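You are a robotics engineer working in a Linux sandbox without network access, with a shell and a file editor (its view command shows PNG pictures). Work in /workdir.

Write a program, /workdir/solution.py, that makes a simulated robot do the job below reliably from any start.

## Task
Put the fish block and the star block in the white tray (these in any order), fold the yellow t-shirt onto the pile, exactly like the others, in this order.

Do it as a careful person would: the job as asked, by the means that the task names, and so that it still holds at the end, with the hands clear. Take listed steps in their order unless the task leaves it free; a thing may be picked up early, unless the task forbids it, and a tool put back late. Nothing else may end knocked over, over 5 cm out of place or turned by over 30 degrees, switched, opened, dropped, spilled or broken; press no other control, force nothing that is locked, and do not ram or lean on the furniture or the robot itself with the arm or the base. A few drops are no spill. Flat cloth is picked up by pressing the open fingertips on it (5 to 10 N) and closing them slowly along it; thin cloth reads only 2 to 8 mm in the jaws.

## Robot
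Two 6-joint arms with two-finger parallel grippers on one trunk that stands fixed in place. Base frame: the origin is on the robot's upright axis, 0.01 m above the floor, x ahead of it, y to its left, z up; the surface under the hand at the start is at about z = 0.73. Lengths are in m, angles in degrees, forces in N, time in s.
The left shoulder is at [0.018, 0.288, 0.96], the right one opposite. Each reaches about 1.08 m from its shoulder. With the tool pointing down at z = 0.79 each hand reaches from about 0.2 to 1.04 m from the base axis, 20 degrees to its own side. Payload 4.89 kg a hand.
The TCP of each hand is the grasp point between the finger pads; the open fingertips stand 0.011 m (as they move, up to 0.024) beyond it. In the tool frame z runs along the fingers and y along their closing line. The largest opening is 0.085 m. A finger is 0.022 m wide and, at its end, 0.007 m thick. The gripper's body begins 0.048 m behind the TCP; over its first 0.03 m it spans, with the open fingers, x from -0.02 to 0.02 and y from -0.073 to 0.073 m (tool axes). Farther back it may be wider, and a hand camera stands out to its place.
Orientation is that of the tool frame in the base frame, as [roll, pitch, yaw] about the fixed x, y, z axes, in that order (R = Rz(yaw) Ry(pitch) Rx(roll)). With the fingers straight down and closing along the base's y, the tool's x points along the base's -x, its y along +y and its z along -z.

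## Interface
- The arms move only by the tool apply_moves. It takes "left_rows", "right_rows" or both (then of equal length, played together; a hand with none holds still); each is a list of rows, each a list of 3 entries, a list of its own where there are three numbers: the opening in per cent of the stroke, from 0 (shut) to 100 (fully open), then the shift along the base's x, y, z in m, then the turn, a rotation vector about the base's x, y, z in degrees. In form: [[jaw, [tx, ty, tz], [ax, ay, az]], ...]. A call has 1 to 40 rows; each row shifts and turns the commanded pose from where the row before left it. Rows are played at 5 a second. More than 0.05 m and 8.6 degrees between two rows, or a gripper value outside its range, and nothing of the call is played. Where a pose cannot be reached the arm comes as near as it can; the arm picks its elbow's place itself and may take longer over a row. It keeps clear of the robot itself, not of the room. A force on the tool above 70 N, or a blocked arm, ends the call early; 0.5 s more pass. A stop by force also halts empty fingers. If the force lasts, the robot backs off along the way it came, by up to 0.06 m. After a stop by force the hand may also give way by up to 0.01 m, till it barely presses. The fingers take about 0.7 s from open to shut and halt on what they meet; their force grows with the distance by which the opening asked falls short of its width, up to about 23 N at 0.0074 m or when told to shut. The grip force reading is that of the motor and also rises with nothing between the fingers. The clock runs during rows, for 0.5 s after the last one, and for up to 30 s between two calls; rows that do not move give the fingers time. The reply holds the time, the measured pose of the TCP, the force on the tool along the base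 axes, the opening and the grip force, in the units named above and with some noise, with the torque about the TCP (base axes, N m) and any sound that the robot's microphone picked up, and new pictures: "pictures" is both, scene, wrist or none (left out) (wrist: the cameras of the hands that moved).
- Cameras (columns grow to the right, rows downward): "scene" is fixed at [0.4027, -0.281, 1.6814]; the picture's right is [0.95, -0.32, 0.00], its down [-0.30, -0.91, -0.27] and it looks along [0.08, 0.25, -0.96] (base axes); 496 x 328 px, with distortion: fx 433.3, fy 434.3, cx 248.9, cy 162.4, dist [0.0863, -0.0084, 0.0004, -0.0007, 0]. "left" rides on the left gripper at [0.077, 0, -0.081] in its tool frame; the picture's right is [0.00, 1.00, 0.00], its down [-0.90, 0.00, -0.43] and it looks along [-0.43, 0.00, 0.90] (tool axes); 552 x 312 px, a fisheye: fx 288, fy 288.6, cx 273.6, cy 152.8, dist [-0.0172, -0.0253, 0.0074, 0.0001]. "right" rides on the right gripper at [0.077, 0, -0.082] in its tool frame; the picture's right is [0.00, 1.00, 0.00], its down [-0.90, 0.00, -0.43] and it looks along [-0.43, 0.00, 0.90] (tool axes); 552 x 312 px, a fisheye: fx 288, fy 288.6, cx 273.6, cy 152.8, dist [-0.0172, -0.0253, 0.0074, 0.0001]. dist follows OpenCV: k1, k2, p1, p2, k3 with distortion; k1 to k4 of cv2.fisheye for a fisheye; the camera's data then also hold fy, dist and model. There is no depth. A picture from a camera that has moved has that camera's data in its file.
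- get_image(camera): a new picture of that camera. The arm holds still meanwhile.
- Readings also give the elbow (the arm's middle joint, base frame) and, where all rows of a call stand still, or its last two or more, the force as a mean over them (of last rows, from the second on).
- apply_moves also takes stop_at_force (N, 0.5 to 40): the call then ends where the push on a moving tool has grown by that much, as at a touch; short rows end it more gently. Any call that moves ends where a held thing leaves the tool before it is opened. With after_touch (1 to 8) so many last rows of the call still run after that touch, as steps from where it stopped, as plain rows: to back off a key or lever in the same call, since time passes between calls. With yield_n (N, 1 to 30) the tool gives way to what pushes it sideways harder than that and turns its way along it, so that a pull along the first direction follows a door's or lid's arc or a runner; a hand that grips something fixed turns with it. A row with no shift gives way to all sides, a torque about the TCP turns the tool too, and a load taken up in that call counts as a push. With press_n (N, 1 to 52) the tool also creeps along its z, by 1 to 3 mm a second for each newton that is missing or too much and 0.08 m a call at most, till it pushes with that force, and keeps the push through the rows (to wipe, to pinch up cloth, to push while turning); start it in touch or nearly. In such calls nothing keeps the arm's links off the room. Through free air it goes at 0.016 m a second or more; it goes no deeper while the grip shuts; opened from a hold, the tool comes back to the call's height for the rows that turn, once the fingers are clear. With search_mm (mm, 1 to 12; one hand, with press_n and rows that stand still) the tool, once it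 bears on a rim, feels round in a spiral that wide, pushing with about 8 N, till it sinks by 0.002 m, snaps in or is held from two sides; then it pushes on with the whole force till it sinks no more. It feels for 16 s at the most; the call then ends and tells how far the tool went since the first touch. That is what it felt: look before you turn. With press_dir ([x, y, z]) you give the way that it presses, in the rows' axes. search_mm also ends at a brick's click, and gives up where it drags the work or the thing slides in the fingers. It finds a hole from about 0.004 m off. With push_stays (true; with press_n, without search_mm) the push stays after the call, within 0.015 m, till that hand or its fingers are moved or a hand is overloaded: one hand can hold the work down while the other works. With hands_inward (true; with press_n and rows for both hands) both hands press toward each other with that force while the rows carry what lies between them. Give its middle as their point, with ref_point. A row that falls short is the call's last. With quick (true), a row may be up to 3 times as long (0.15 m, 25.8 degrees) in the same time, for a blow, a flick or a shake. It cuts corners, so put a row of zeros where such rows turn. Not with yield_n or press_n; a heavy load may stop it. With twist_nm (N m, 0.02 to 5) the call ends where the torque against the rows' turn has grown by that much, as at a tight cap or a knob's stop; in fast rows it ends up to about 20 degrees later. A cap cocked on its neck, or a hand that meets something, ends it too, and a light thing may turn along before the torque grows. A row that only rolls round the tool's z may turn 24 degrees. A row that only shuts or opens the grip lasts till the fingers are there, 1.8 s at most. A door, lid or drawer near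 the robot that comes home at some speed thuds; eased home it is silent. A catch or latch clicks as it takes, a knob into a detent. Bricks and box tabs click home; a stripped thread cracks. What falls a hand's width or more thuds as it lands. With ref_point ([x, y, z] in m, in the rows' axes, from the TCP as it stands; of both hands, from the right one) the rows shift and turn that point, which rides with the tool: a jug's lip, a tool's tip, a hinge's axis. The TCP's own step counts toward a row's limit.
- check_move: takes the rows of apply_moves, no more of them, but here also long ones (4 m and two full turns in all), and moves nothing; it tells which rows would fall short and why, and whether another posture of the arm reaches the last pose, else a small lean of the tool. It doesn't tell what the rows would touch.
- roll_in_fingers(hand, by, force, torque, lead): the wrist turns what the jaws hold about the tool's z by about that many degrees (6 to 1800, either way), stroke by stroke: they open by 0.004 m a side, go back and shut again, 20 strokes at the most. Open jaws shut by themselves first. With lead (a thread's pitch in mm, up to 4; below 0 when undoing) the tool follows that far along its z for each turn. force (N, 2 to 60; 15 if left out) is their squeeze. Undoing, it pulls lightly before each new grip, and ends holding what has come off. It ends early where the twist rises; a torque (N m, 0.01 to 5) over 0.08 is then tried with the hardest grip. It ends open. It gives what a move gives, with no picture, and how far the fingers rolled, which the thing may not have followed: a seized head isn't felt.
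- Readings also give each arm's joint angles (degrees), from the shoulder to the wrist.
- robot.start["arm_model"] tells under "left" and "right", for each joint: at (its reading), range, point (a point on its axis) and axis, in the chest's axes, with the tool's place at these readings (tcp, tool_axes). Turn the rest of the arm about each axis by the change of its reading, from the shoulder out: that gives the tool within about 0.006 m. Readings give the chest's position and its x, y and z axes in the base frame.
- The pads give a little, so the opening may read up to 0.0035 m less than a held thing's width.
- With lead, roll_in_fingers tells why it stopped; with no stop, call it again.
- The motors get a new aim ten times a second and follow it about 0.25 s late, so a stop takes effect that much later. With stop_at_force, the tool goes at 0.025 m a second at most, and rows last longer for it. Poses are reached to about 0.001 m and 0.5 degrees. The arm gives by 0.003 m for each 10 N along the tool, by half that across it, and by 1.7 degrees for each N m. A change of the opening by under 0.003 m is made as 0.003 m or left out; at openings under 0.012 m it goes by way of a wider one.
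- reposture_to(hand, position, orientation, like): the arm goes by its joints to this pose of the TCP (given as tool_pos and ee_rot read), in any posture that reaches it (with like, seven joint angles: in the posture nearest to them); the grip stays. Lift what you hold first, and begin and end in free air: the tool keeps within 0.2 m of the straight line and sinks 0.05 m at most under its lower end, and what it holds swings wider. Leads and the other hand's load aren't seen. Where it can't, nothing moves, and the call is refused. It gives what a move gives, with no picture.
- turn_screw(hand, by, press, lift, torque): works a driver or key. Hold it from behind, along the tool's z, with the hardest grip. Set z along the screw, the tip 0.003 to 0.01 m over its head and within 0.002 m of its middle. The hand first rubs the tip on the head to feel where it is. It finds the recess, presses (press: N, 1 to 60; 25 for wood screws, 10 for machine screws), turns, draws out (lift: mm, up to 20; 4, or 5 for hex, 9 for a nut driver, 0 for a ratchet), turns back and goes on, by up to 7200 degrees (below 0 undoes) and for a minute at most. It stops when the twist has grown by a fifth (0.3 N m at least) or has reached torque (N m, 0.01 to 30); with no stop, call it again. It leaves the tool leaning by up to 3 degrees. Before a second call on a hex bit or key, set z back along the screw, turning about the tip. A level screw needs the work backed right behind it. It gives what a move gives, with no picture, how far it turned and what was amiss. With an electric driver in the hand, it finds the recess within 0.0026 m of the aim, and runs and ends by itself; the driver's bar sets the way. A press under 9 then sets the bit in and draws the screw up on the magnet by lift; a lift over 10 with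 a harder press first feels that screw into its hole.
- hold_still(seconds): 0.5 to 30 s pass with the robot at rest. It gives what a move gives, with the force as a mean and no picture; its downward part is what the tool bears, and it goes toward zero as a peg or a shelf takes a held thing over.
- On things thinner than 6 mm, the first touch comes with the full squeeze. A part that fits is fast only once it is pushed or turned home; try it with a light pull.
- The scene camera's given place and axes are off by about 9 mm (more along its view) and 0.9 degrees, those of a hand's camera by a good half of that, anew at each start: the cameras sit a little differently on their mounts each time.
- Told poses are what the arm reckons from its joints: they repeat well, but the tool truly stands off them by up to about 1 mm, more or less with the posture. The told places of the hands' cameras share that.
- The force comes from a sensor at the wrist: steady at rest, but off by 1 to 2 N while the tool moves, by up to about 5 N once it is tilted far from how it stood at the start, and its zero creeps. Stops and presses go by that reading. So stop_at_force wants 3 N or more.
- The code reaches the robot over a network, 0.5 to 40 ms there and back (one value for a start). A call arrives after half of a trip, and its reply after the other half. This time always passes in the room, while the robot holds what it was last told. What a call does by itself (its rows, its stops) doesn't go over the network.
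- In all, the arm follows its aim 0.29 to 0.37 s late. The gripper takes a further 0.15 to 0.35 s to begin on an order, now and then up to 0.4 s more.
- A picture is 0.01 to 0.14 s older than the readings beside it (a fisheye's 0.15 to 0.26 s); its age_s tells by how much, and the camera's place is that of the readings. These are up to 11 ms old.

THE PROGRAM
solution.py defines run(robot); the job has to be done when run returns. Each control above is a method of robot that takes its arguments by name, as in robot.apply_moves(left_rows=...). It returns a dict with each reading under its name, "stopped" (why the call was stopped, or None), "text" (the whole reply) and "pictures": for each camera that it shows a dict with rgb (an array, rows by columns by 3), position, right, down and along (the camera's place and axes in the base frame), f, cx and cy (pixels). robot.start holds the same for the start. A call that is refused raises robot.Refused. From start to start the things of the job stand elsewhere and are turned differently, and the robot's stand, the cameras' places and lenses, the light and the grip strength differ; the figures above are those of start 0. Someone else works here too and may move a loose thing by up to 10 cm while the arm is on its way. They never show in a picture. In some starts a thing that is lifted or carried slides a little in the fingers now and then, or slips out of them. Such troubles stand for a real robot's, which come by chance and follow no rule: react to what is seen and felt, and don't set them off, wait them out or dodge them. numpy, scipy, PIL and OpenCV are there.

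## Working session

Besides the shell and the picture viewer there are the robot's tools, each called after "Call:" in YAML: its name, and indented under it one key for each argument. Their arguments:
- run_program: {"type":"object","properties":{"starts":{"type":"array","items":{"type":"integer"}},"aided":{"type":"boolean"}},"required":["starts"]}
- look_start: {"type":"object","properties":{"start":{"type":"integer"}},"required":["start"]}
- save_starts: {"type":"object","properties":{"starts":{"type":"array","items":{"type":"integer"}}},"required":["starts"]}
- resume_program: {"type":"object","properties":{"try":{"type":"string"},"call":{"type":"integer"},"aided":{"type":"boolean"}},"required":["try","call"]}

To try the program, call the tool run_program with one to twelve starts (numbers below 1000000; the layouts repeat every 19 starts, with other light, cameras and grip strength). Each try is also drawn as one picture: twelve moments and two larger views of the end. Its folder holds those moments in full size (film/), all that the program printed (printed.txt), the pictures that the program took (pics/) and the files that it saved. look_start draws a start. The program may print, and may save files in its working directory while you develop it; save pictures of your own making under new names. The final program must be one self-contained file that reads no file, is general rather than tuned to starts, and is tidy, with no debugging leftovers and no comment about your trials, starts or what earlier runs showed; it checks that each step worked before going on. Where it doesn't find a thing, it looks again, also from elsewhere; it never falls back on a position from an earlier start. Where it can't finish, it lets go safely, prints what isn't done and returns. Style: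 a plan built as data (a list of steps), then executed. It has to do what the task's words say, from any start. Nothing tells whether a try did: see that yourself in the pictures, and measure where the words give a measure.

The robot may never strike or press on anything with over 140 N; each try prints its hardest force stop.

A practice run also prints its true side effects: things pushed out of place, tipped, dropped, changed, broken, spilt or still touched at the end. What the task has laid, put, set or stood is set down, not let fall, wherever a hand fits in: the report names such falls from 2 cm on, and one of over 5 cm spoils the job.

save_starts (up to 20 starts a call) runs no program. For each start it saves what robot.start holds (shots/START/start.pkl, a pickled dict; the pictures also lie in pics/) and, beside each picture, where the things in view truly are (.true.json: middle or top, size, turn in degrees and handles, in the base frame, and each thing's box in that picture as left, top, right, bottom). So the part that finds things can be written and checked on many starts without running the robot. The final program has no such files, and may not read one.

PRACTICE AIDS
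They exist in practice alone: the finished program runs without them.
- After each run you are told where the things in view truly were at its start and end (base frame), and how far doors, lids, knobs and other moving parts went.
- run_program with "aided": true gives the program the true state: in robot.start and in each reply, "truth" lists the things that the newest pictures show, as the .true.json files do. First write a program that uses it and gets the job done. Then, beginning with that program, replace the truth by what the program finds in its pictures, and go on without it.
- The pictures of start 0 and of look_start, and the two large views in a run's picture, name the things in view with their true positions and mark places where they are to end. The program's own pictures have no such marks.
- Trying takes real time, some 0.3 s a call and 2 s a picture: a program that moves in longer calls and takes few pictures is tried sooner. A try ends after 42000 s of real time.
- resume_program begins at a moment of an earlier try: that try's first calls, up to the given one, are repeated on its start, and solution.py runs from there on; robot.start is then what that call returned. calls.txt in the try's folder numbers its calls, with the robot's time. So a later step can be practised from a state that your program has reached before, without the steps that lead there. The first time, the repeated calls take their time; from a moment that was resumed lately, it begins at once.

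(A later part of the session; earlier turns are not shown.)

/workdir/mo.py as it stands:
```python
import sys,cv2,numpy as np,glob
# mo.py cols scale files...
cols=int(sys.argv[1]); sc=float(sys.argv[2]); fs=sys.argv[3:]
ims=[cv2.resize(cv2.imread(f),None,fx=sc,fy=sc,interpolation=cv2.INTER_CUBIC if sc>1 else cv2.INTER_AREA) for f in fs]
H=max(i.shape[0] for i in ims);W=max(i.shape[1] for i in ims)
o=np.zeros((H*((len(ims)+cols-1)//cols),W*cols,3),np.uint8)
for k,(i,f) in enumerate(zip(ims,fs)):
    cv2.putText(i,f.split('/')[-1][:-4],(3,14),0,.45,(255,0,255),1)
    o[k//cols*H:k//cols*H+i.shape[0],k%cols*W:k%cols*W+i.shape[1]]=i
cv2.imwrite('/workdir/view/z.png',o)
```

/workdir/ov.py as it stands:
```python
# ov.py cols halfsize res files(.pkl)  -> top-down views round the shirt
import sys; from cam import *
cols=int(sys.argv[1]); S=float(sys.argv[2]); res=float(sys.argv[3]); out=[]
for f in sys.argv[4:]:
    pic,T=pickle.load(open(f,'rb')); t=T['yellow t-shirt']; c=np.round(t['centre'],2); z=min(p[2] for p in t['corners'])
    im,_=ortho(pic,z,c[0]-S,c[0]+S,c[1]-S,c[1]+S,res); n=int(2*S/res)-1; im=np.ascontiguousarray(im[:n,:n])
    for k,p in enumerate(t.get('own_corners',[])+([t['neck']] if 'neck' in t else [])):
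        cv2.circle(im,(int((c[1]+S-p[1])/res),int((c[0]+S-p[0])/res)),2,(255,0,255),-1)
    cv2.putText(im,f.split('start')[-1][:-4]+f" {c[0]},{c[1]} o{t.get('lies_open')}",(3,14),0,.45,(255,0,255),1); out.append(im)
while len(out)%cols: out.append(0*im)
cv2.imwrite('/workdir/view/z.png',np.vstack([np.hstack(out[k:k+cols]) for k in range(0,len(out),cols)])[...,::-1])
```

Call:
run_program:
  starts: [5,24,43,62,81,100,119,138,157,176,195,214]
  aided: true

```text
start 5: the program ran to its end; ended at 133 s after 44 calls; force stops 0; side effects: block tray was pushed out of place; picture: runs/014_start5/film.png
truly, at the start (base frame, m): fish block middle [0.512, 0.181, 0.746], turned 179.0 degrees; white tray top [0.47, 0.035, 0.736], turned -179.0 degrees; star block middle [0.383, 0.163, 0.746], turned 156.0 degrees; yellow t-shirt middle [0.469, -0.171, 0.765], its own corners (two of the hem, then the upper outer ends) [[0.438, -0.074, 0.735], [0.434, -0.166, 0.733], [0.397, -0.24, 0.736], [0.565, -0.137, 0.733]], the middle of its top edge [0.51, -0.266, 0.742], 23% lying open
truly, at the end (base frame, m): fish block middle [0.513, 0.455, 0.75], turned -179.0 degrees; white tray top [0.469, 0.485, 0.736], turned -179.0 degrees; star block middle [0.426, 0.519, 0.75], turned -179.0 degrees; yellow t-shirt middle [0.592, -0.022, 0.745], its own corners (two of the hem, then the upper outer ends) [[0.669, 0.087, 0.751], [0.692, -0.064, 0.764], [0.539, -0.028, 0.74], [0.518, -0.053, 0.759]], the middle of its top edge [0.433, -0.003, 0.733], 31% lying open

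start 24: the program ran to its end; ended at 119 s after 44 calls; force stops 0; side effects: block tray was pushed out of place; picture: runs/014_start24/film.png
truly, at the start (base frame, m): fish block middle [0.512, 0.181, 0.764], turned 179.0 degrees; white tray top [0.47, 0.035, 0.754], turned -179.0 degrees; star block middle [0.383, 0.163, 0.764], turned 156.0 degrees; yellow t-shirt middle [0.469, -0.171, 0.783], its own corners (two of the hem, then the upper outer ends) [[0.438, -0.074, 0.753], [0.434, -0.166, 0.751], [0.397, -0.24, 0.754], [0.565, -0.137, 0.751]], the middle of its top edge [0.51, -0.266, 0.76], 23% lying open; print block tray middle [0.47, 0.035, 0.755], turned -179.0 degrees; boat block middle [0.426, -0.001, 0.768], turned -179.0 degrees
truly, at the end (base frame, m): fish block middle [0.514, 0.456, 0.768], turned -179.0 degrees; white tray top [0.47, 0.486, 0.754], turned -179.0 degrees; star block middle [0.426, 0.519, 0.768], turned -179.0 degrees; yellow t-shirt middle [0.703, -0.004, 0.763], its own corners (two of the hem, then the upper outer ends) [[0.796, 0.074, 0.768], [0.778, -0.022, 0.759], [0.711, -0.044, 0.758], [0.683, 0.047, 0.763]], the middle of its top edge [0.8, -0.023, 0.753], 28% lying open

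start 43: the program ran to its end; ended at 138 s after 44 calls; force stops 0; side effects: block tray was pushed out of place; picture: runs/014_start43/film.png
truly, at the start (base frame, m): fish block middle [0.512, 0.181, 0.763], turned 179.0 degrees; white tray top [0.47, 0.035, 0.753], turned -179.0 degrees; star block middle [0.383, 0.163, 0.763], turned 156.0 degrees; yellow t-shirt middle [0.469, -0.171, 0.783], its own corners (two of the hem, then the upper outer ends) [[0.438, -0.074, 0.753], [0.434, -0.166, 0.751], [0.397, -0.24, 0.753], [0.565, -0.137, 0.75]], the middle of its top edge [0.51, -0.266, 0.76], 23% lying open; print block tray middle [0.47, 0.035, 0.755], turned -179.0 degrees; boat block middle [0.426, -0.001, 0.767], turned -179.0 degrees
truly, at the end (base frame, m): fish block middle [0.514, 0.456, 0.767], turned -179.0 degrees; white tray top [0.469, 0.485, 0.753], turned -179.0 degrees; star block middle [0.425, 0.52, 0.767], turned -179.0 degrees; yellow t-shirt middle [0.65, 0.03, 0.769], its own corners (two of the hem, then the upper outer ends) [[0.727, 0.053, 0.76], [0.723, -0.001, 0.759], [0.685, 0.006, 0.757], [0.644, 0.076, 0.758]], the middle of its top edge [0.678, 0.019, 0.81], 22% lying open

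start 62: the program ran to its end; ended at 123 s after 44 calls; force stops 0; side effects: block tray was pushed out of place; picture: runs/014_start62/film.png
truly, at the start (base frame, m): fish block middle [0.512, 0.181, 0.752], turned 179.0 degrees; white tray top [0.47, 0.035, 0.742], turned -179.0 degrees; star block middle [0.383, 0.163, 0.752], turned 156.0 degrees; yellow t-shirt middle [0.469, -0.171, 0.772], its own corners (two of the hem, then the upper outer ends) [[0.438, -0.074, 0.741], [0.434, -0.166, 0.739], [0.397, -0.24, 0.742], [0.565, -0.137, 0.739]], the middle of its top edge [0.51, -0.266, 0.749], 23% lying open; print block tray middle [0.47, 0.035, 0.743], turned -179.0 degrees; boat block middle [0.426, -0.001, 0.756], turned -179.0 degrees
truly, at the end (base frame, m): fish block middle [0.514, 0.456, 0.756], turned -179.0 degrees; white tray top [0.469, 0.485, 0.742], turned -179.0 degrees; star block middle [0.425, 0.52, 0.756], turned -179.0 degrees; yellow t-shirt middle [0.661, 0.02, 0.748], its own corners (two of the hem, then the upper outer ends) [[0.712, 0.067, 0.782], [0.758, -0.068, 0.757], [0.604, -0.099, 0.742], [0.6, 0.091, 0.757]], the middle of its top edge [0.523, 0.06, 0.739], 47% lying open

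start 81: the program ran to its end; ended at 123 s after 46 calls; force stops 2, the hardest at 80 N; side effects: block tray was pushed out of place; picture: runs/014_start81/film.png
truly, at the start (base frame, m): fish block middle [0.512, 0.181, 0.762], turned 179.0 degrees; white tray top [0.47, 0.035, 0.753], turned -179.0 degrees; star block middle [0.383, 0.163, 0.762], turned 156.0 degrees; yellow t-shirt middle [0.469, -0.171, 0.782], its own corners (two of the hem, then the upper outer ends) [[0.438, -0.074, 0.752], [0.434, -0.166, 0.75], [0.397, -0.24, 0.753], [0.565, -0.137, 0.75]], the middle of its top edge [0.51, -0.266, 0.759], 23% lying open; print block tray middle [0.47, 0.035, 0.754], turned -179.0 degrees; boat block middle [0.426, -0.001, 0.766], turned -179.0 degrees
truly, at the end (base frame, m): fish block middle [0.472, -0.014, 0.766], turned -174.0 degrees; white tray top [0.498, -0.033, 0.753], turned -170.0 degrees; star block middle [0.418, 0.072, 0.762], turned -168.0 degrees; yellow t-shirt middle [0.646, 0.068, 0.767], its own corners (two of the hem, then the upper outer ends) [[0.68, 0.17, 0.762], [0.708, 0.097, 0.76], [0.675, 0.066, 0.757], [0.681, 0.078, 0.761]], the middle of its top edge [0.73, 0.106, 0.75], 27% lying open; boat block middle [0.474, -0.065, 0.766], turned -160.0 degrees; print block tray middle [0.498, -0.033, 0.754], turned -170.0 degrees

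start 100: the program ran to its end; ended at 128 s after 44 calls; force stops 0; side effects: block tray was pushed out of place; picture: runs/014_start100/film.png
truly, at the start (base frame, m): fish block middle [0.512, 0.181, 0.762], turned 179.0 degrees; white tray top [0.47, 0.035, 0.752], turned -179.0 degrees; star block middle [0.383, 0.163, 0.762], turned 156.0 degrees; yellow t-shirt middle [0.469, -0.171, 0.782], its own corners (two of the hem, then the upper outer ends) [[0.438, -0.074, 0.751], [0.434, -0.166, 0.749], [0.397, -0.24, 0.752], [0.565, -0.137, 0.749]], the middle of its top edge [0.51, -0.266, 0.759], 23% lying open; boat block middle [0.426, -0.001, 0.766], turned -179.0 degrees; print block tray middle [0.47, 0.035, 0.753], turned -179.0 degrees
truly, at the end (base frame, m): fish block middle [0.514, 0.456, 0.766], turned -179.0 degrees; white tray top [0.469, 0.486, 0.752], turned -179.0 degrees; star block middle [0.426, 0.519, 0.766], turned -179.0 degrees; yellow t-shirt middle [0.659, -0.04, 0.767], its own corners (two of the hem, then the upper outer ends) [[0.7, -0.024, 0.759], [0.708, -0.054, 0.757], [0.695, -0.014, 0.771], [0.641, -0.012, 0.757]], the middle of its top edge [0.718, -0.03, 0.782], 23% lying open

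start 119: the program crashed; ended at 97 s after 32 calls; force stops 0; side effects: block tray was pushed out of place; picture: runs/014_start119/film.png
truly, at the start (base frame, m): fish block middle [0.512, 0.181, 0.753], turned 179.0 degrees; white tray top [0.47, 0.035, 0.743], turned -179.0 degrees; star block middle [0.383, 0.163, 0.753], turned 156.0 degrees; yellow t-shirt middle [0.469, -0.171, 0.773], its own corners (two of the hem, then the upper outer ends) [[0.438, -0.074, 0.742], [0.434, -0.166, 0.74], [0.397, -0.24, 0.743], [0.565, -0.137, 0.74]], the middle of its top edge [0.51, -0.266, 0.75], 23% lying open; print block tray middle [0.47, 0.035, 0.744], turned -179.0 degrees; boat block middle [0.426, -0.001, 0.757], turned -179.0 degrees
truly, at the end (base frame, m): fish block middle [0.514, 0.456, 0.757], turned -179.0 degrees; white tray top [0.47, 0.485, 0.743], turned -179.0 degrees; star block middle [0.425, 0.519, 0.757], turned -179.0 degrees; yellow t-shirt middle [0.575, -0.008, 0.752], its own corners (two of the hem, then the upper outer ends) [[0.754, 0.051, 0.747], [0.751, -0.035, 0.762], [0.508, -0.022, 0.752], [0.495, -0.029, 0.765]], the middle of its top edge [0.406, -0.009, 0.74], 30% lying open
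Traceback (most recent call last):
  File "solution.py", line 440, in run
    if var==0: x.do(half(Ln-.012,.012,25),[F.angle+90]*2,gap=.008)
               ~~~~^^^^^^^^^^^^^^^^^^^^^^^^^^^^^^^^^^^^^^^^^^^^^^^
  File "solution.py", line 371, in do
    t=s.plan(tracks,closing,hands); s.pinch(t,gap=gap,jaw=pj); s.stroke(t,**k)
                                    ~~~~~~~^^^^^^^^^^^^^^^^^^
  File "solution.py", line 362, in pinch
    a.move(a.route_to(g,s.z+height)+[{**g,'speed':.15}],.5,90)
           ~~~~~~~~~~^^^^^^^^^^^^^^
  File "solution.py", line 326, in route_to
    raise Trouble("the arms are in each other's way")
<run_path>.Trouble: the arms are in each other's way

start 138: the program ran to its end; ended at 126 s after 44 calls; force stops 0; side effects: block tray was pushed out of place; picture: runs/014_start138/film.png
truly, at the start (base frame, m): fish block middle [0.512, 0.181, 0.746], turned 179.0 degrees; white tray top [0.47, 0.035, 0.737], turned -179.0 degrees; star block middle [0.383, 0.163, 0.746], turned 156.0 degrees; yellow t-shirt middle [0.469, -0.171, 0.766], its own corners (two of the hem, then the upper outer ends) [[0.438, -0.074, 0.736], [0.434, -0.166, 0.734], [0.397, -0.24, 0.736], [0.565, -0.137, 0.733]], the middle of its top edge [0.51, -0.266, 0.743], 23% lying open; print block tray middle [0.47, 0.035, 0.738], turned -179.0 degrees; boat block middle [0.426, -0.001, 0.75], turned -179.0 degrees
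truly, at the end (base frame, m): fish block middle [0.515, 0.456, 0.75], turned -179.0 degrees; white tray top [0.47, 0.485, 0.737], turned -179.0 degrees; star block middle [0.425, 0.519, 0.75], turned -179.0 degrees; yellow t-shirt middle [0.604, 0.031, 0.751], its own corners (two of the hem, then the upper outer ends) [[0.69, 0.129, 0.734], [0.707, -0.024, 0.744], [0.611, 0.03, 0.75], [0.569, 0.087, 0.736]], the middle of its top edge [0.617, -0.053, 0.734], 28% lying open

start 157: the program ran to its end; ended at 121 s after 44 calls; force stops 0; side effects: block tray was pushed out of place; picture: runs/014_start157/film.png
truly, at the start (base frame, m): fish block middle [0.512, 0.181, 0.745], turned 179.0 degrees; white tray top [0.47, 0.035, 0.735], turned -179.0 degrees; star block middle [0.383, 0.163, 0.745], turned 156.0 degrees; yellow t-shirt middle [0.469, -0.171, 0.765], its own corners (two of the hem, then the upper outer ends) [[0.438, -0.074, 0.734], [0.434, -0.166, 0.732], [0.397, -0.24, 0.735], [0.565, -0.137, 0.732]], the middle of its top edge [0.51, -0.266, 0.742], 23% lying open; print block tray middle [0.47, 0.035, 0.736], turned -179.0 degrees; boat block middle [0.426, -0.001, 0.749], turned -179.0 degrees
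truly, at the end (base frame, m): fish block middle [0.514, 0.456, 0.749], turned -179.0 degrees; white tray top [0.47, 0.485, 0.735], turned -179.0 degrees; star block middle [0.426, 0.52, 0.749], turned -179.0 degrees; yellow t-shirt middle [0.627, -0.004, 0.748], its own corners (two of the hem, then the upper outer ends) [[0.734, 0.123, 0.733], [0.685, 0.077, 0.738], [0.636, -0.04, 0.748], [0.502, 0.039, 0.732]], the middle of its top edge [0.654, -0.1, 0.748], 33% lying open

start 176: the program ran to its end; ended at 121 s after 44 calls; force stops 0; side effects: block tray was pushed out of place; picture: runs/014_start176/film.png
truly, at the start (base frame, m): fish block middle [0.512, 0.181, 0.745], turned 179.0 degrees; white tray top [0.47, 0.035, 0.735], turned -179.0 degrees; star block middle [0.383, 0.163, 0.745], turned 156.0 degrees; yellow t-shirt middle [0.469, -0.171, 0.764], its own corners (two of the hem, then the upper outer ends) [[0.438, -0.074, 0.734], [0.434, -0.166, 0.732], [0.397, -0.24, 0.735], [0.565, -0.137, 0.732]], the middle of its top edge [0.51, -0.266, 0.741], 23% lying open; boat block middle [0.426, -0.001, 0.749], turned -179.0 degrees; print block tray middle [0.47, 0.035, 0.736], turned -179.0 degrees
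truly, at the end (base frame, m): fish block middle [0.514, 0.456, 0.749], turned -179.0 degrees; white tray top [0.47, 0.485, 0.735], turned -179.0 degrees; star block middle [0.426, 0.519, 0.749], turned -179.0 degrees; yellow t-shirt middle [0.653, -0.014, 0.744], its own corners (two of the hem, then the upper outer ends) [[0.711, 0.045, 0.775], [0.637, -0.078, 0.752], [0.606, -0.058, 0.752], [0.59, 0.009, 0.749]], the middle of its top edge [0.514, -0.031, 0.733], 33% lying open

start 195: the program ran to its end; ended at 140 s after 46 calls; force stops 0; side effects: block tray was pushed out of place; picture: runs/014_start195/film.png
truly, at the start (base frame, m): fish block middle [0.512, 0.181, 0.752], turned 179.0 degrees; white tray top [0.47, 0.035, 0.742], turned -179.0 degrees; star block middle [0.383, 0.163, 0.752], turned 156.0 degrees; yellow t-shirt middle [0.469, -0.171, 0.772], its own corners (two of the hem, then the upper outer ends) [[0.438, -0.074, 0.741], [0.434, -0.166, 0.74], [0.397, -0.24, 0.742], [0.565, -0.137, 0.739]], the middle of its top edge [0.51, -0.266, 0.749], 23% lying open; print block tray middle [0.47, 0.035, 0.744], turned -179.0 degrees; boat block middle [0.426, -0.001, 0.756], turned -179.0 degrees
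truly, at the end (base frame, m): fish block middle [0.512, 0.456, 0.756], turned -179.0 degrees; white tray top [0.47, 0.486, 0.742], turned -179.0 degrees; star block middle [0.426, 0.52, 0.756], turned -179.0 degrees; yellow t-shirt middle [0.686, 0.005, 0.752], its own corners (two of the hem, then the upper outer ends) [[0.761, 0.101, 0.74], [0.751, -0.126, 0.751], [0.638, -0.073, 0.78], [0.656, 0.053, 0.765]], the middle of its top edge [0.721, -0.003, 0.756], 30% lying open

start 214: the program ran to its end; ended at 122 s after 44 calls; force stops 0; side effects: block tray was pushed out of place; picture: runs/014_start214/film.png
truly, at the start (base frame, m): fish block middle [0.512, 0.181, 0.754], turned 179.0 degrees; white tray top [0.47, 0.035, 0.744], turned -179.0 degrees; star block middle [0.383, 0.163, 0.754], turned 156.0 degrees; yellow t-shirt middle [0.469, -0.171, 0.773], its own corners (two of the hem, then the upper outer ends) [[0.438, -0.074, 0.743], [0.434, -0.166, 0.741], [0.397, -0.24, 0.744], [0.565, -0.137, 0.741]], the middle of its top edge [0.51, -0.266, 0.75], 23% lying open; boat block middle [0.426, -0.001, 0.758], turned -179.0 degrees; print block tray middle [0.47, 0.035, 0.745], turned -179.0 degrees
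truly, at the end (base frame, m): fish block middle [0.514, 0.456, 0.758], turned -179.0 degrees; white tray top [0.469, 0.486, 0.744], turned -179.0 degrees; star block middle [0.426, 0.52, 0.758], turned -179.0 degrees; yellow t-shirt middle [0.652, 0.017, 0.754], its own corners (two of the hem, then the upper outer ends) [[0.696, 0.075, 0.746], [0.682, 0.016, 0.743], [0.682, -0.078, 0.77], [0.673, 0.092, 0.776]], the middle of its top edge [0.692, 0.018, 0.748], 35% lying open
```

```bash
cd /workdir; grep -c ODD runs/014_start*/log.txt | xargs; grep ODD runs/014_start*/log.txt | cut -c1-220 | head; F=""; for k in 5 24 43 62 100 119; do F="$F runs/014_start$k/s[2-6].pkl"; done; python3 ov.py 5 .23 .0016 $F; cp view/z.png view/a.png;  F=""; for k in 138 157 176 195 214; do F="$F runs/014_start$k/s[2-6].pkl"; done; python3 ov.py 5 .23 .0016 $F
```

```text
runs/014_start100/log.txt:0 runs/014_start119/log.txt:0 runs/014_start138/log.txt:0 runs/014_start157/log.txt:0 runs/014_start176/log.txt:0 runs/014_start195/log.txt:0 runs/014_start214/log.txt:0 runs/014_start24/log.txt:0 runs/014_start43/log.txt:0 runs/014_start5/log.txt:0 runs/014_start62/log.txt:1 runs/014_start81/log.txt:18
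runs/014_start62/log.txt:ODD ['stopped in row 5 (left hand): the held thing left the tool; the commanded pose is now the measured one']
runs/014_start81/log.txt:ODD ['stops so far: 1, the hardest at 74 N', 'stopped in row 12 (left hand): the force on the tool passed its limit at 74 N (the readings are from after the stop); the commanded pose is now the m
runs/014_start81/log.txt:ODD ['stops so far: 1, the hardest at 74 N']
runs/014_start81/log.txt:ODD ['stops so far: 1, the hardest at 74 N']
runs/014_start81/log.txt:ODD ['stops so far: 1, the hardest at 74 N']
runs/014_start81/log.txt:ODD ['stops so far: 1, the hardest at 74 N']
runs/014_start81/log.txt:ODD ['stops so far: 2, the hardest at 80 N', 'stopped in row 12 (left hand): the force on the tool passed its limit at 80 N (the readings are from after the stop); the commanded pose is now the m
runs/014_start81/log.txt:ODD ['stops so far: 2, the hardest at 80 N']
runs/014_start81/log.txt:ODD ['stops so far: 2, the hardest at 80 N']
runs/014_start81/log.txt:ODD ['stops so far: 2, the hardest at 80 N']
```

View /workdir/view/a.png

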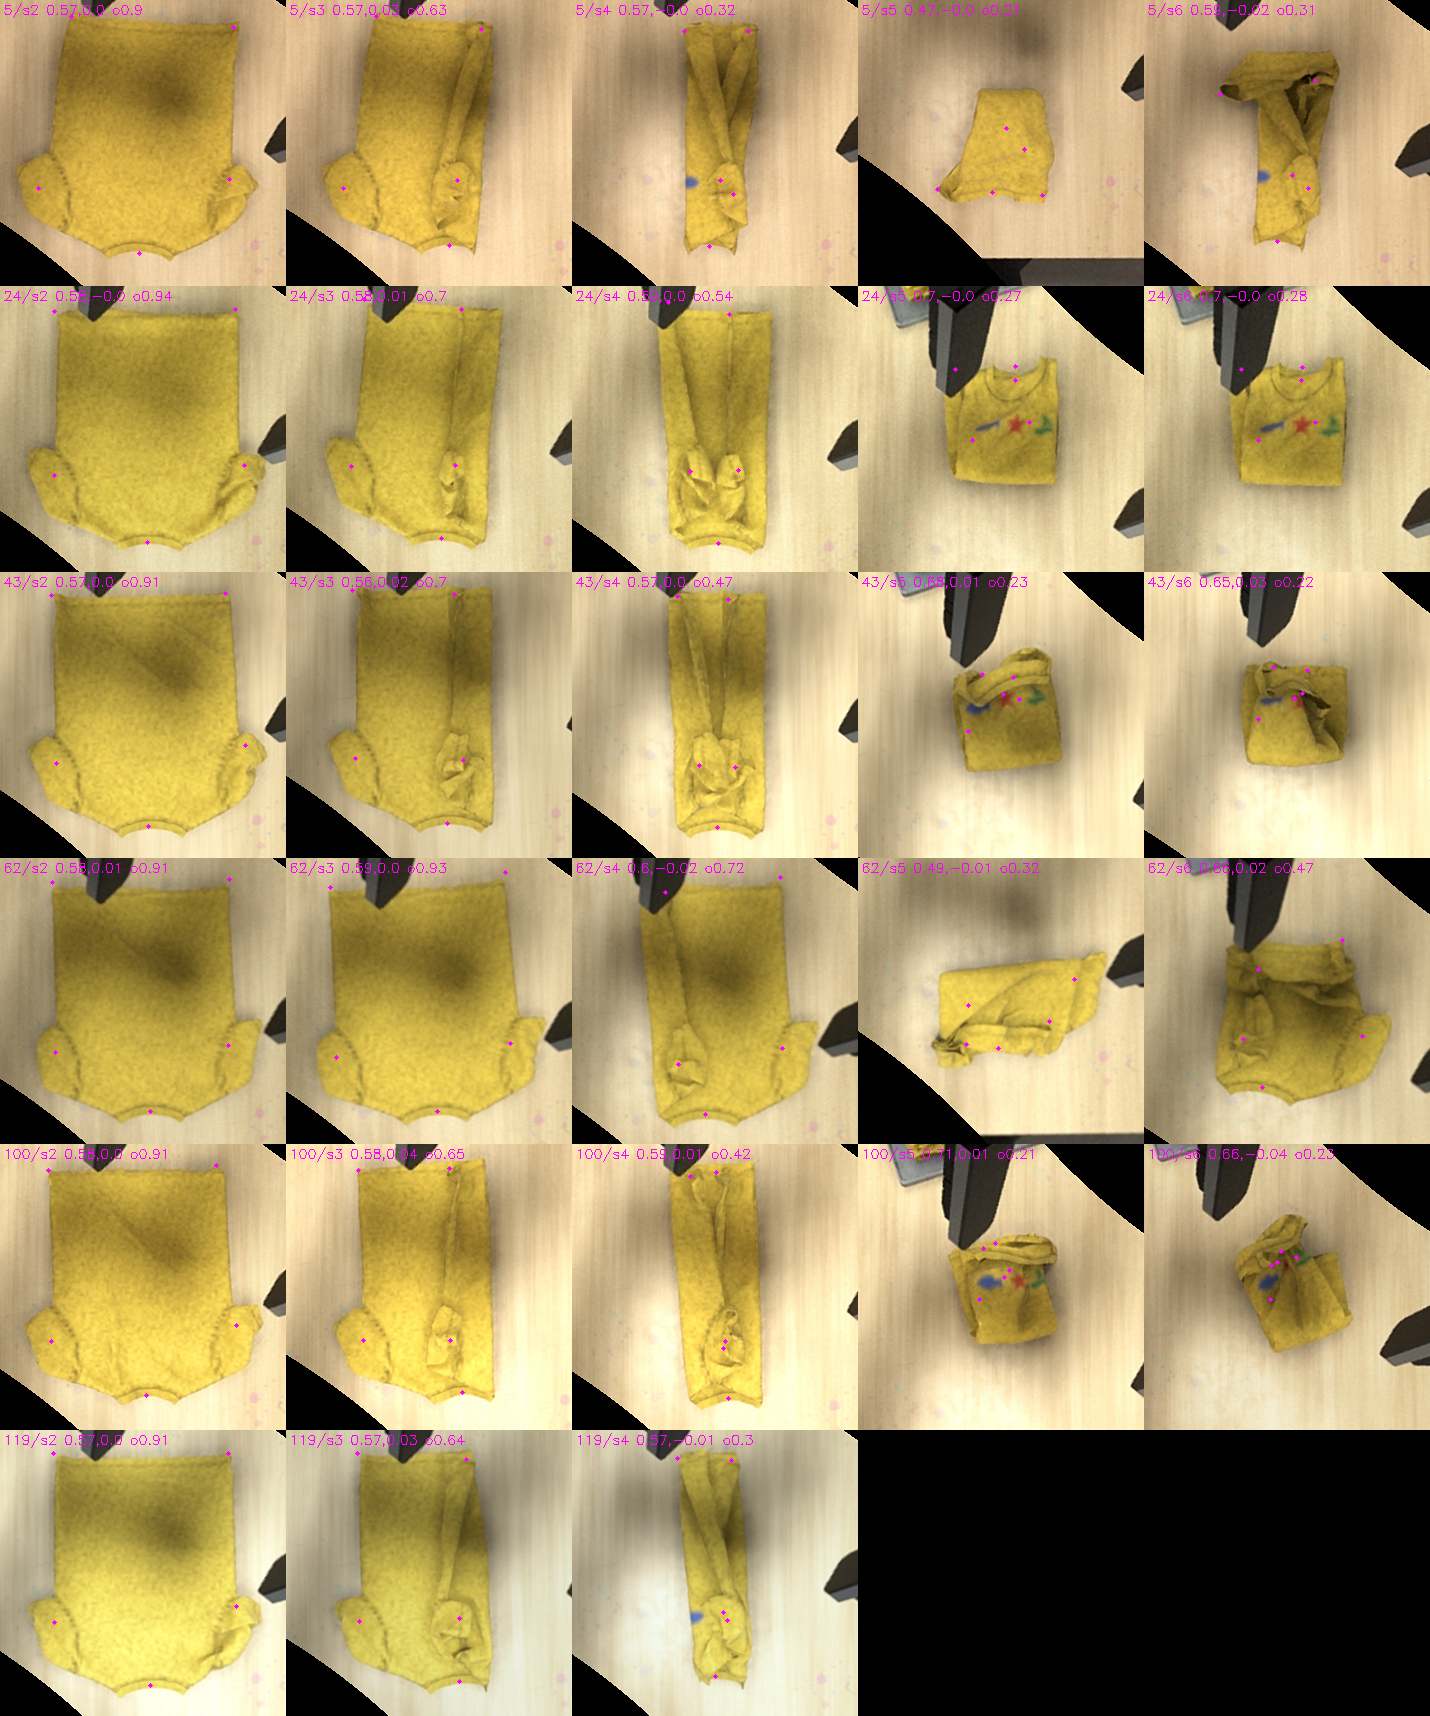

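View /workdir/view/z.png

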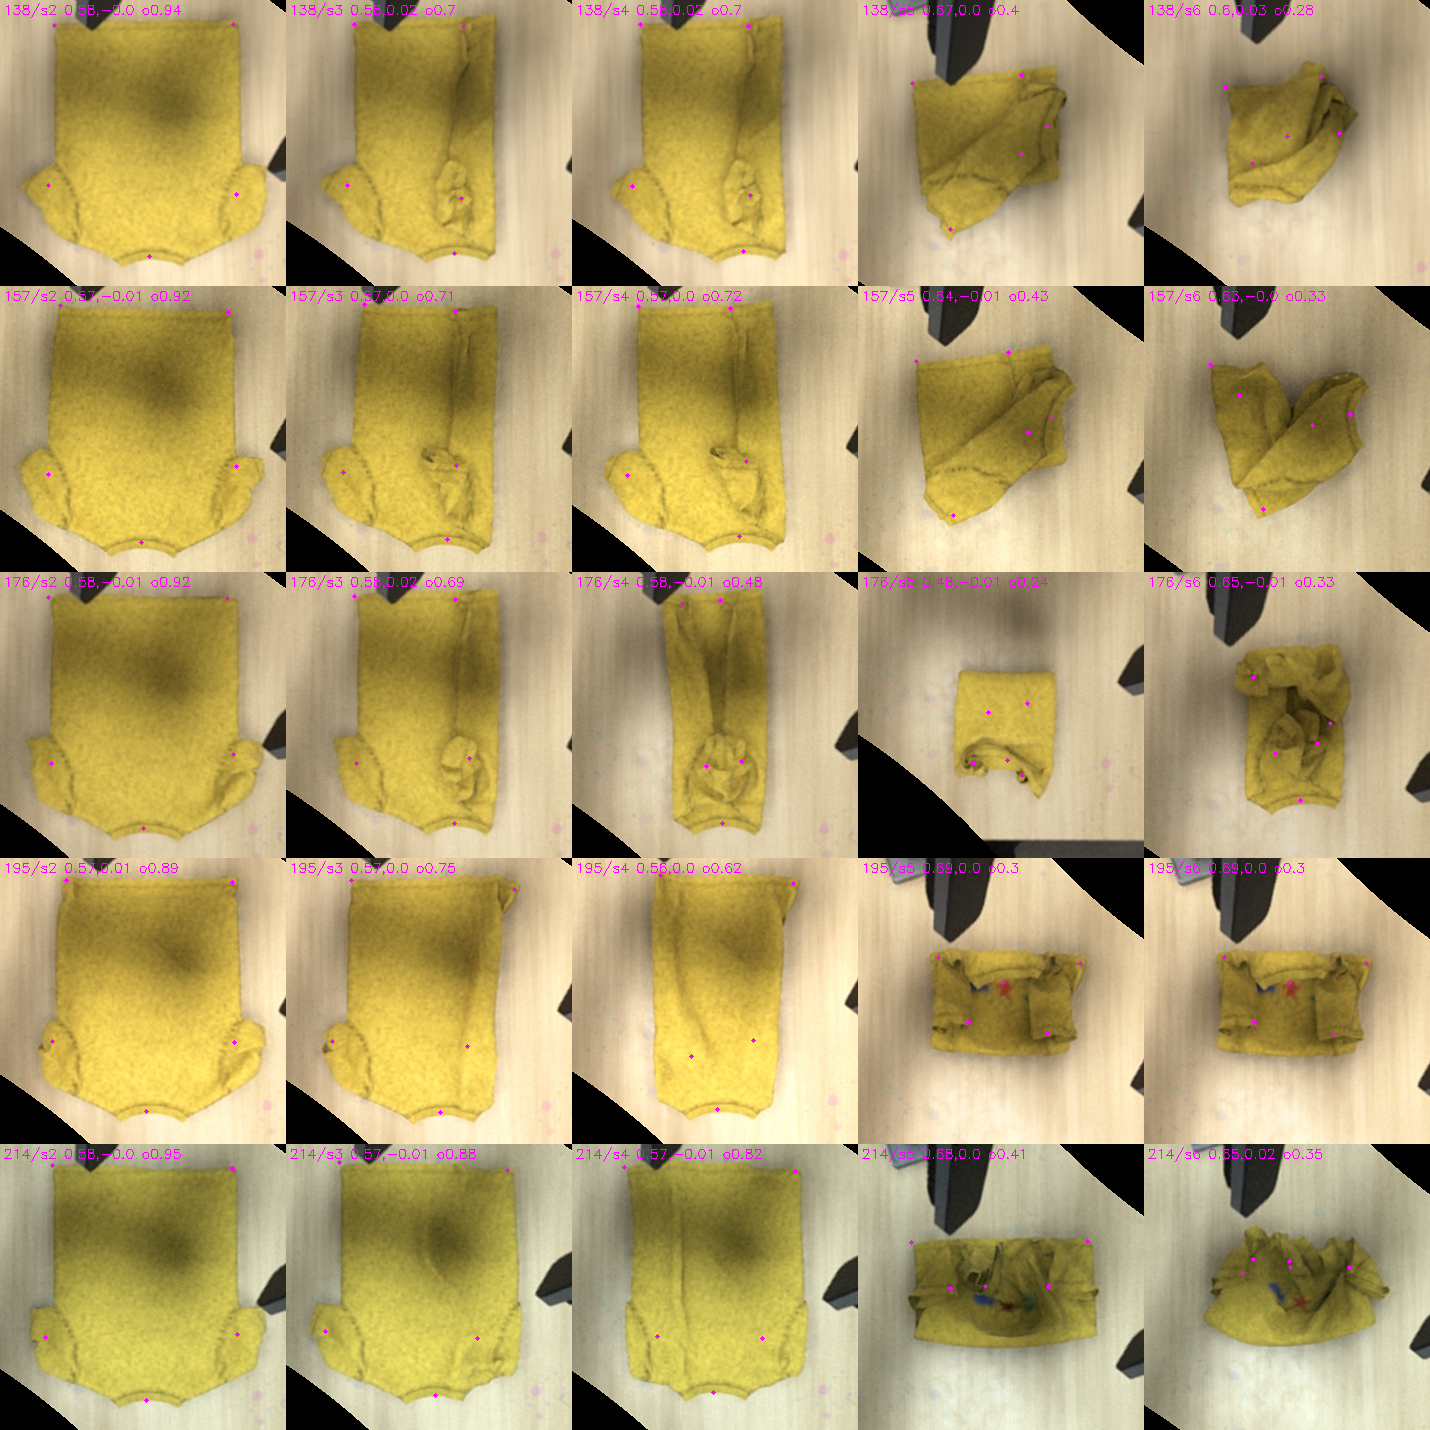

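```bash
cd /workdir; sed -n '/^s2/,$p' runs/014_start24/log.txt | grep -v picture | cut -c1-200; for k in 5 43 100 176 195; do head -1 runs/014_start$k/log.txt; tail -8 runs/014_start$k/log.txt | head -4 | grep -v plan | cut -c1-200; done; sed -n 1,16p runs/014_start81/log.txt | cut -c1-130
```

```text
s2 [[0.769, 0.143, 0.753], [0.773, -0.146, 0.755], [0.523, -0.161, 0.751], [0.506, 0.143, 0.751]] [0.4, -0.006, 0.751] open 0.94 top 0.034
off [-0.003 -0.004] L 0.37102729010141555 w 0.29000000000000026
sleeve [0.095 0.17 ] hem 0.14420424484773928
plan 2.0 {'right': ([0.5, -0.17, 0.75, 0.0, 0.0, 0.69, 0.0], [0.5, -0.02, 0.76, 0.0, 0.0, 0.69, 0.0]), 'left': ([0.76, -0.14, 0.75, 0.0, -0.0, 0.69, 0.0], [0.76, -0.04, 0.76, 0.0, 0.0, 0.69, 0.0])}
#21 t=66.7 real 32 l [ 0.757 -0.137  0.774] F [0.5, -1.1, 3.5] w 0.038 r [ 0.497 -0.167  0.775] F [0.6, 0.2, 7.8] w 0.0388
#22 t=73.0 real 92 l [ 0.758 -0.137  0.776] F [-0.9, 1.0, 7.2] w 0.0024 r [ 0.498 -0.167  0.778] F [0.4, 1.2, 6.8] w 0.0068
#23 t=76.0 real 46 l [ 0.757 -0.043  0.78 ] F [-0.1, -0.9, 3.1] w 0.0024 r [ 0.495 -0.019  0.781] F [-0.3, -2.2, 7.5] w 0.0064
#24 t=79.0 real 44 l [ 0.756 -0.043  0.827] F [0.5, -0.3, -0.1] w 0.0296 r [ 0.494 -0.019  0.827] F [0.5, 0.4, -0.2] w 0.0292
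#25 t=80.7 real 6 l [0.588 0.001 1.096] F [0.9, -1.9, -0.5] w 0.0848 r [ 0.499 -0.421  0.921] F [1.3, 0.3, 0.0] w 0.0292
s3 [[0.788, 0.114, 0.753], [0.772, -0.04, 0.76], [0.522, -0.031, 0.766], [0.521, 0.136, 0.751]] [0.406, -0.008, 0.751] open 0.7 top 0.039
sleeve [0.095 0.18 ] hem 0.13979575515226098
plan 2.1 {'right': ([0.49, 0.17, 0.75, 0.0, 0.0, 0.69, 0.0], [0.49, -0.0, 0.76, 0.0, 0.0, 0.69, 0.0]), 'left': ([0.75, 0.13, 0.75, 0.0, 0.0, 0.69, 0.0], [0.76, 0.04, 0.76, 0.0, 0.0, 0.69, 0.0])}
#27 t=83.2 real 7 l [0.755 0.13  0.774] F [-0.9, 0.5, 4.9] w 0.0388 r [0.492 0.167 0.776] F [-0.4, -0.1, 6.3] w 0.0376
#28 t=85.2 real 48 l [0.756 0.129 0.775] F [0.5, -1.1, 6.4] w 0.0 r [0.493 0.166 0.777] F [0.8, -1.8, 8.2] w 0.002
#29 t=88.3 real 77 l [0.754 0.043 0.778] F [0.4, 0.1, 0.7] w 0.0 r [0.495 0.001 0.781] F [-0.1, 2.1, 10.2] w 0.002
#30 t=91.4 real 91 l [0.755 0.044 0.826] F [0.1, -0.1, 0.3] w 0.03 r [ 0.494 -0.001  0.826] F [0.3, 0.1, -0.1] w 0.03
#31 t=93.2 real 15 l [0.586 0.003 1.095] F [0.8, -1.7, -0.2] w 0.0852 r [ 0.499 -0.419  0.919] F [0.5, 0.7, 0.6] w 0.03
s4 [[0.794, 0.075, 0.767], [0.775, -0.022, 0.76], [0.524, -0.037, 0.765], [0.523, 0.04, 0.764]] [0.408, -0.004, 0.751] open 0.54 top 0.04
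plan 33.9 {'left': ([0.42, 0.06, 0.75, 25.1, -7.7, 0.69, 0.0], [0.75, 0.07, 0.76, -24.9, -8.3, 0.69, 0.0]), 'right': ([0.42, -0.06, 0.75, 24.8, 16.3, 0.69, 0.0], [0.75, -0.07, 0.76, -25.19, 15.7, 0.69
#33 t=95.5 real 12 l [0.411 0.06  0.781] F [-0.2, 2.4, 1.5] w 0.0384 r [ 0.413 -0.061  0.783] F [1.0, 0.2, -0.5] w 0.0368
#34 t=98.8 real 87 l [0.413 0.059 0.776] F [-1.6, 2.4, 7.2] w 0.0012 r [ 0.417 -0.059  0.777] F [0.8, -0.5, 5.6] w 0.0048
#35 t=102.3 real 128 l [0.758 0.07  0.787] F [-0.3, -3.7, 1.2] w 0.0008 r [ 0.761 -0.076  0.788] F [-1.6, 1.3, 9.2] w 0.0048
#36 t=104.0 real 48 l [0.758 0.069 0.837] F [0.7, -1.9, -1.2] w 0.03 r [ 0.76  -0.075  0.838] F [-0.2, 0.2, 1.5] w 0.03
#37 t=105.7 real 23 l [0.587 0.002 1.098] F [0.9, -1.7, 0.1] w 0.0852 r [ 0.499 -0.42   0.919] F [0.6, 0.2, -0.2] w 0.03
s5 [[0.796, 0.074, 0.768], [0.778, -0.022, 0.759], [0.711, -0.044, 0.758], [0.682, 0.046, 0.763]] [0.801, -0.022, 0.752] open 0.27 top 0.052
plan 3.1 {'left': ([0.6, 0.07, 0.75, 0.0, 0.0, -89.31, 0.0], [0.52, 0.07, 0.76, 0.0, 0.0, -89.31, 0.0]), 'right': ([0.6, -0.07, 0.75, 0.0, 0.0, 90.69, 0.0], [0.53, -0.07, 0.76, 0.0, 0.0, 90.69, 0.0])}
#39 t=108.6 real 21 l [0.6   0.066 0.783] F [-0.2, 0.0, 0.6] w 0.038 r [ 0.602 -0.074  0.782] F [0.5, 0.6, 1.7] w 0.0392
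#40 t=110.7 real 27 l [0.6   0.066 0.774] F [0.0, 0.2, 0.8] w 0.0 r [ 0.602 -0.074  0.775] F [0.6, -0.1, 0.5] w 0.0
#41 t=115.3 real 8 l [0.524 0.066 0.784] F [0.7, 0.2, 0.1] w 0.0 r [ 0.526 -0.074  0.784] F [0.1, -0.2, 0.1] w 0.0
#42 t=117.6 real 2 l [0.524 0.066 0.832] F [0.1, -0.2, 0.0] w 0.03 r [ 0.526 -0.074  0.832] F [0.8, 0.1, 0.3] w 0.03
#43 t=119.4 real 2 l [0.588 0.003 1.098] F [0.4, -1.7, -0.2] w 0.0852 r [ 0.499 -0.42   0.923] F [0.5, 0.3, 0.7] w 0.03
s6 [[0.796, 0.074, 0.768], [0.778, -0.022, 0.759], [0.711, -0.044, 0.758], [0.683, 0.047, 0.763]] [0.8, -0.023, 0.753] open 0.28 top 0.043
K 0 0.732
#39 t=118.9 real 7 l [0.433 0.075 0.763] F [0.2, 0.2, 0.5] w 0.0384 r [ 0.425 -0.065  0.763] F [0.0, 0.0, 1.7] w 0.0388
#40 t=122.8 real 51 l [0.433 0.074 0.76 ] F [0.0, 0.7, 7.8] w 0.0016 r [ 0.425 -0.064  0.762] F [-0.8, -1.2, 8.2] w 0.0048
#41 t=127.6 real 49 l [0.73  0.059 0.766] F [0.5, -0.7, -0.4] w 0.0016 r [ 0.721 -0.081  0.767] F [-1.7, -0.5, 3.6] w 0.0044
K 2 0.749
#39 t=121.5 real 11 l [0.725 0.077 0.783] F [-0.9, 0.7, 7.3] w 0.0384 r [ 0.73  -0.064  0.781] F [0.5, -0.3, 0.6] w 0.0368
#40 t=127.8 real 104 l [0.724 0.077 0.785] F [-1.9, 1.5, 7.1] w 0.006 r [ 0.73  -0.064  0.778] F [-1.3, -0.2, 7.2] w 0.0008
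#41 t=133.0 real 56 l [0.712 0.076 0.785] F [-3.3, 0.1, 9.6] w 0.0048 r [ 0.717 -0.064  0.78 ] F [-0.5, -0.3, 0.1] w 0.0004
K 5 0.748
#39 t=117.0 real 22 l [0.732 0.087 0.779] F [0.3, 0.6, 1.8] w 0.0379 r [ 0.739 -0.056  0.782] F [0.0, -0.4, 1.4] w 0.0392
#40 t=119.8 real 50 l [0.732 0.086 0.775] F [-1.2, 0.5, 7.0] w 0.0 r [ 0.74  -0.055  0.781] F [-0.2, 0.8, 6.9] w 0.0032
#41 t=124.8 real 58 l [0.717 0.085 0.779] F [0.2, 0.1, 0.6] w 0.0 r [ 0.727 -0.059  0.78 ] F [-1.6, -1.0, 3.3] w 0.0032
K 9 0.731
#39 t=109.9 real 15 l [0.432 0.06  0.763] F [0.7, 0.8, 6.3] w 0.038 r [ 0.437 -0.082  0.768] F [0.0, -0.3, -0.1] w 0.0384
#40 t=112.7 real 100 l [0.432 0.06  0.764] F [-0.2, -1.6, 6.5] w 0.0032 r [ 0.437 -0.08   0.761] F [-1.0, 0.5, 6.3] w 0.0037
#41 t=117.6 real 91 l [0.726 0.069 0.766] F [-1.5, -2.4, 1.9] w 0.0032 r [ 0.73  -0.075  0.765] F [-1.4, 1.2, 1.2] w 0.0037
K 10 0.738
#41 t=128.4 real 14 l [0.595 0.073 0.769] F [-0.2, 0.0, 0.3] w 0.0383 r [ 0.593 -0.07   0.773] F [-0.2, 0.7, 0.4] w 0.0389
#42 t=132.1 real 42 l [0.595 0.073 0.761] F [-1.1, 0.9, 5.1] w 0.0 r [ 0.593 -0.069  0.762] F [-2.0, -0.2, 8.4] w 0.0
#43 t=136.8 real 16 l [0.519 0.074 0.769] F [-0.7, 0.6, 0.2] w 0.0 r [ 0.517 -0.07   0.77 ] F [-1.4, 1.0, 1.8] w 0.0
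K 4 0.748
#1 t=3.3 real 3 l [0.512 0.181 0.774] F [0.1, -0.2, 0.4] w 0.046
#2 t=7.9 real 5 l [0.463 0.106 1.015] F [0.0, 0.3, 0.4] w 0.0636
#3 t=12.7 real 4 l [0.382 0.164 0.774] F [0.5, 0.1, 0.6] w 0.046
#4 t=19.0 real 24 l [0.377 0.169 1.015] F [-0.3, -0.4, -0.1] w 0.0648
#5 t=22.5 real 11 l [ 0.537 -0.038  0.775] F [-0.7, 0.1, 1.1] w 0.046
#6 t=26.7 real 5 l [0.463 0.107 1.016] F [0.3, 0.2, -0.1] w 0.0644
plan 0.9 {'left': ([0.5, 0.11, 0.75, 0.0, 0.0, 1.0, 0.0], [0.5, 0.56, 0.75, 0.0, 0.0, 1.0, 0.0])}
#7 t=28.8 real 2 l [0.499 0.109 0.777] F [0.3, 0.6, 0.9] w 0.0213
#8 t=30.9 real 2 l [0.499 0.109 0.777] F [0.3, 0.4, 1.0] w 0.0
#9 t=35.7 real 5 l [0.499 0.559 0.777] F [0.1, -0.1, 0.6] w 0.0
#10 t=37.7 real 2 l [0.498 0.559 0.847] F [0.2, 0.0, 0.0] w 0.0207
#11 t=41.2 real 13 l [ 0.575 -0.137  0.78 ] F [-0.2, 0.0, 0.9] w 0.038 r [ 0.398 -0.242  0.779] F [-0.2, 0.2, -0.7] w 0.038
#12 t=44.0 real 67 l [ 0.574 -0.138  0.775] F [-0.2, 2.5, 7.1] w 0.0025 r [ 0.4   -0.241  0.775] F [-0.9, -0.6, 6.4] w 0.0025
#13 t=51.5 real 134 l [0.449 0.213 0.779] F [0.3, -1.0, 1.8] w 0.0025 r [ 0.45  -0.212  0.779] F [0.2, 1.0, 0.8] w 0.0025
#14 t=53.7 real 43 l [0.449 0.212 0.828] F [-0.3, -0.4, -0.2] w 0.0304 r [ 0.45  -0.212  0.828] F [-0.3, 0.2, -0.1] w 0.0304
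```

```bash
cd /workdir && python3 ov.py 3 .2 .0008 runs/014_start24/s[345].pkl; cp view/z.png view/a.png; ls runs/008_start5/pics runs/008_start5; python3 mo.py 3 1 runs/014_start81/film/0[0-2]*.png runs/014_start81/pics/00[1-6]*left.png
```

```text
runs/008_start5:
calls.txt
film
film.png
log.txt
pics
printed.txt
solution.py

runs/008_start5/pics:
000_left.json
000_left.png
000_right.json
000_right.png
000_scene.json
000_scene.png
002_left.json
002_left.png
004_left.json
004_left.png
009_left.json
009_left.png
013_left.json
013_left.png
```

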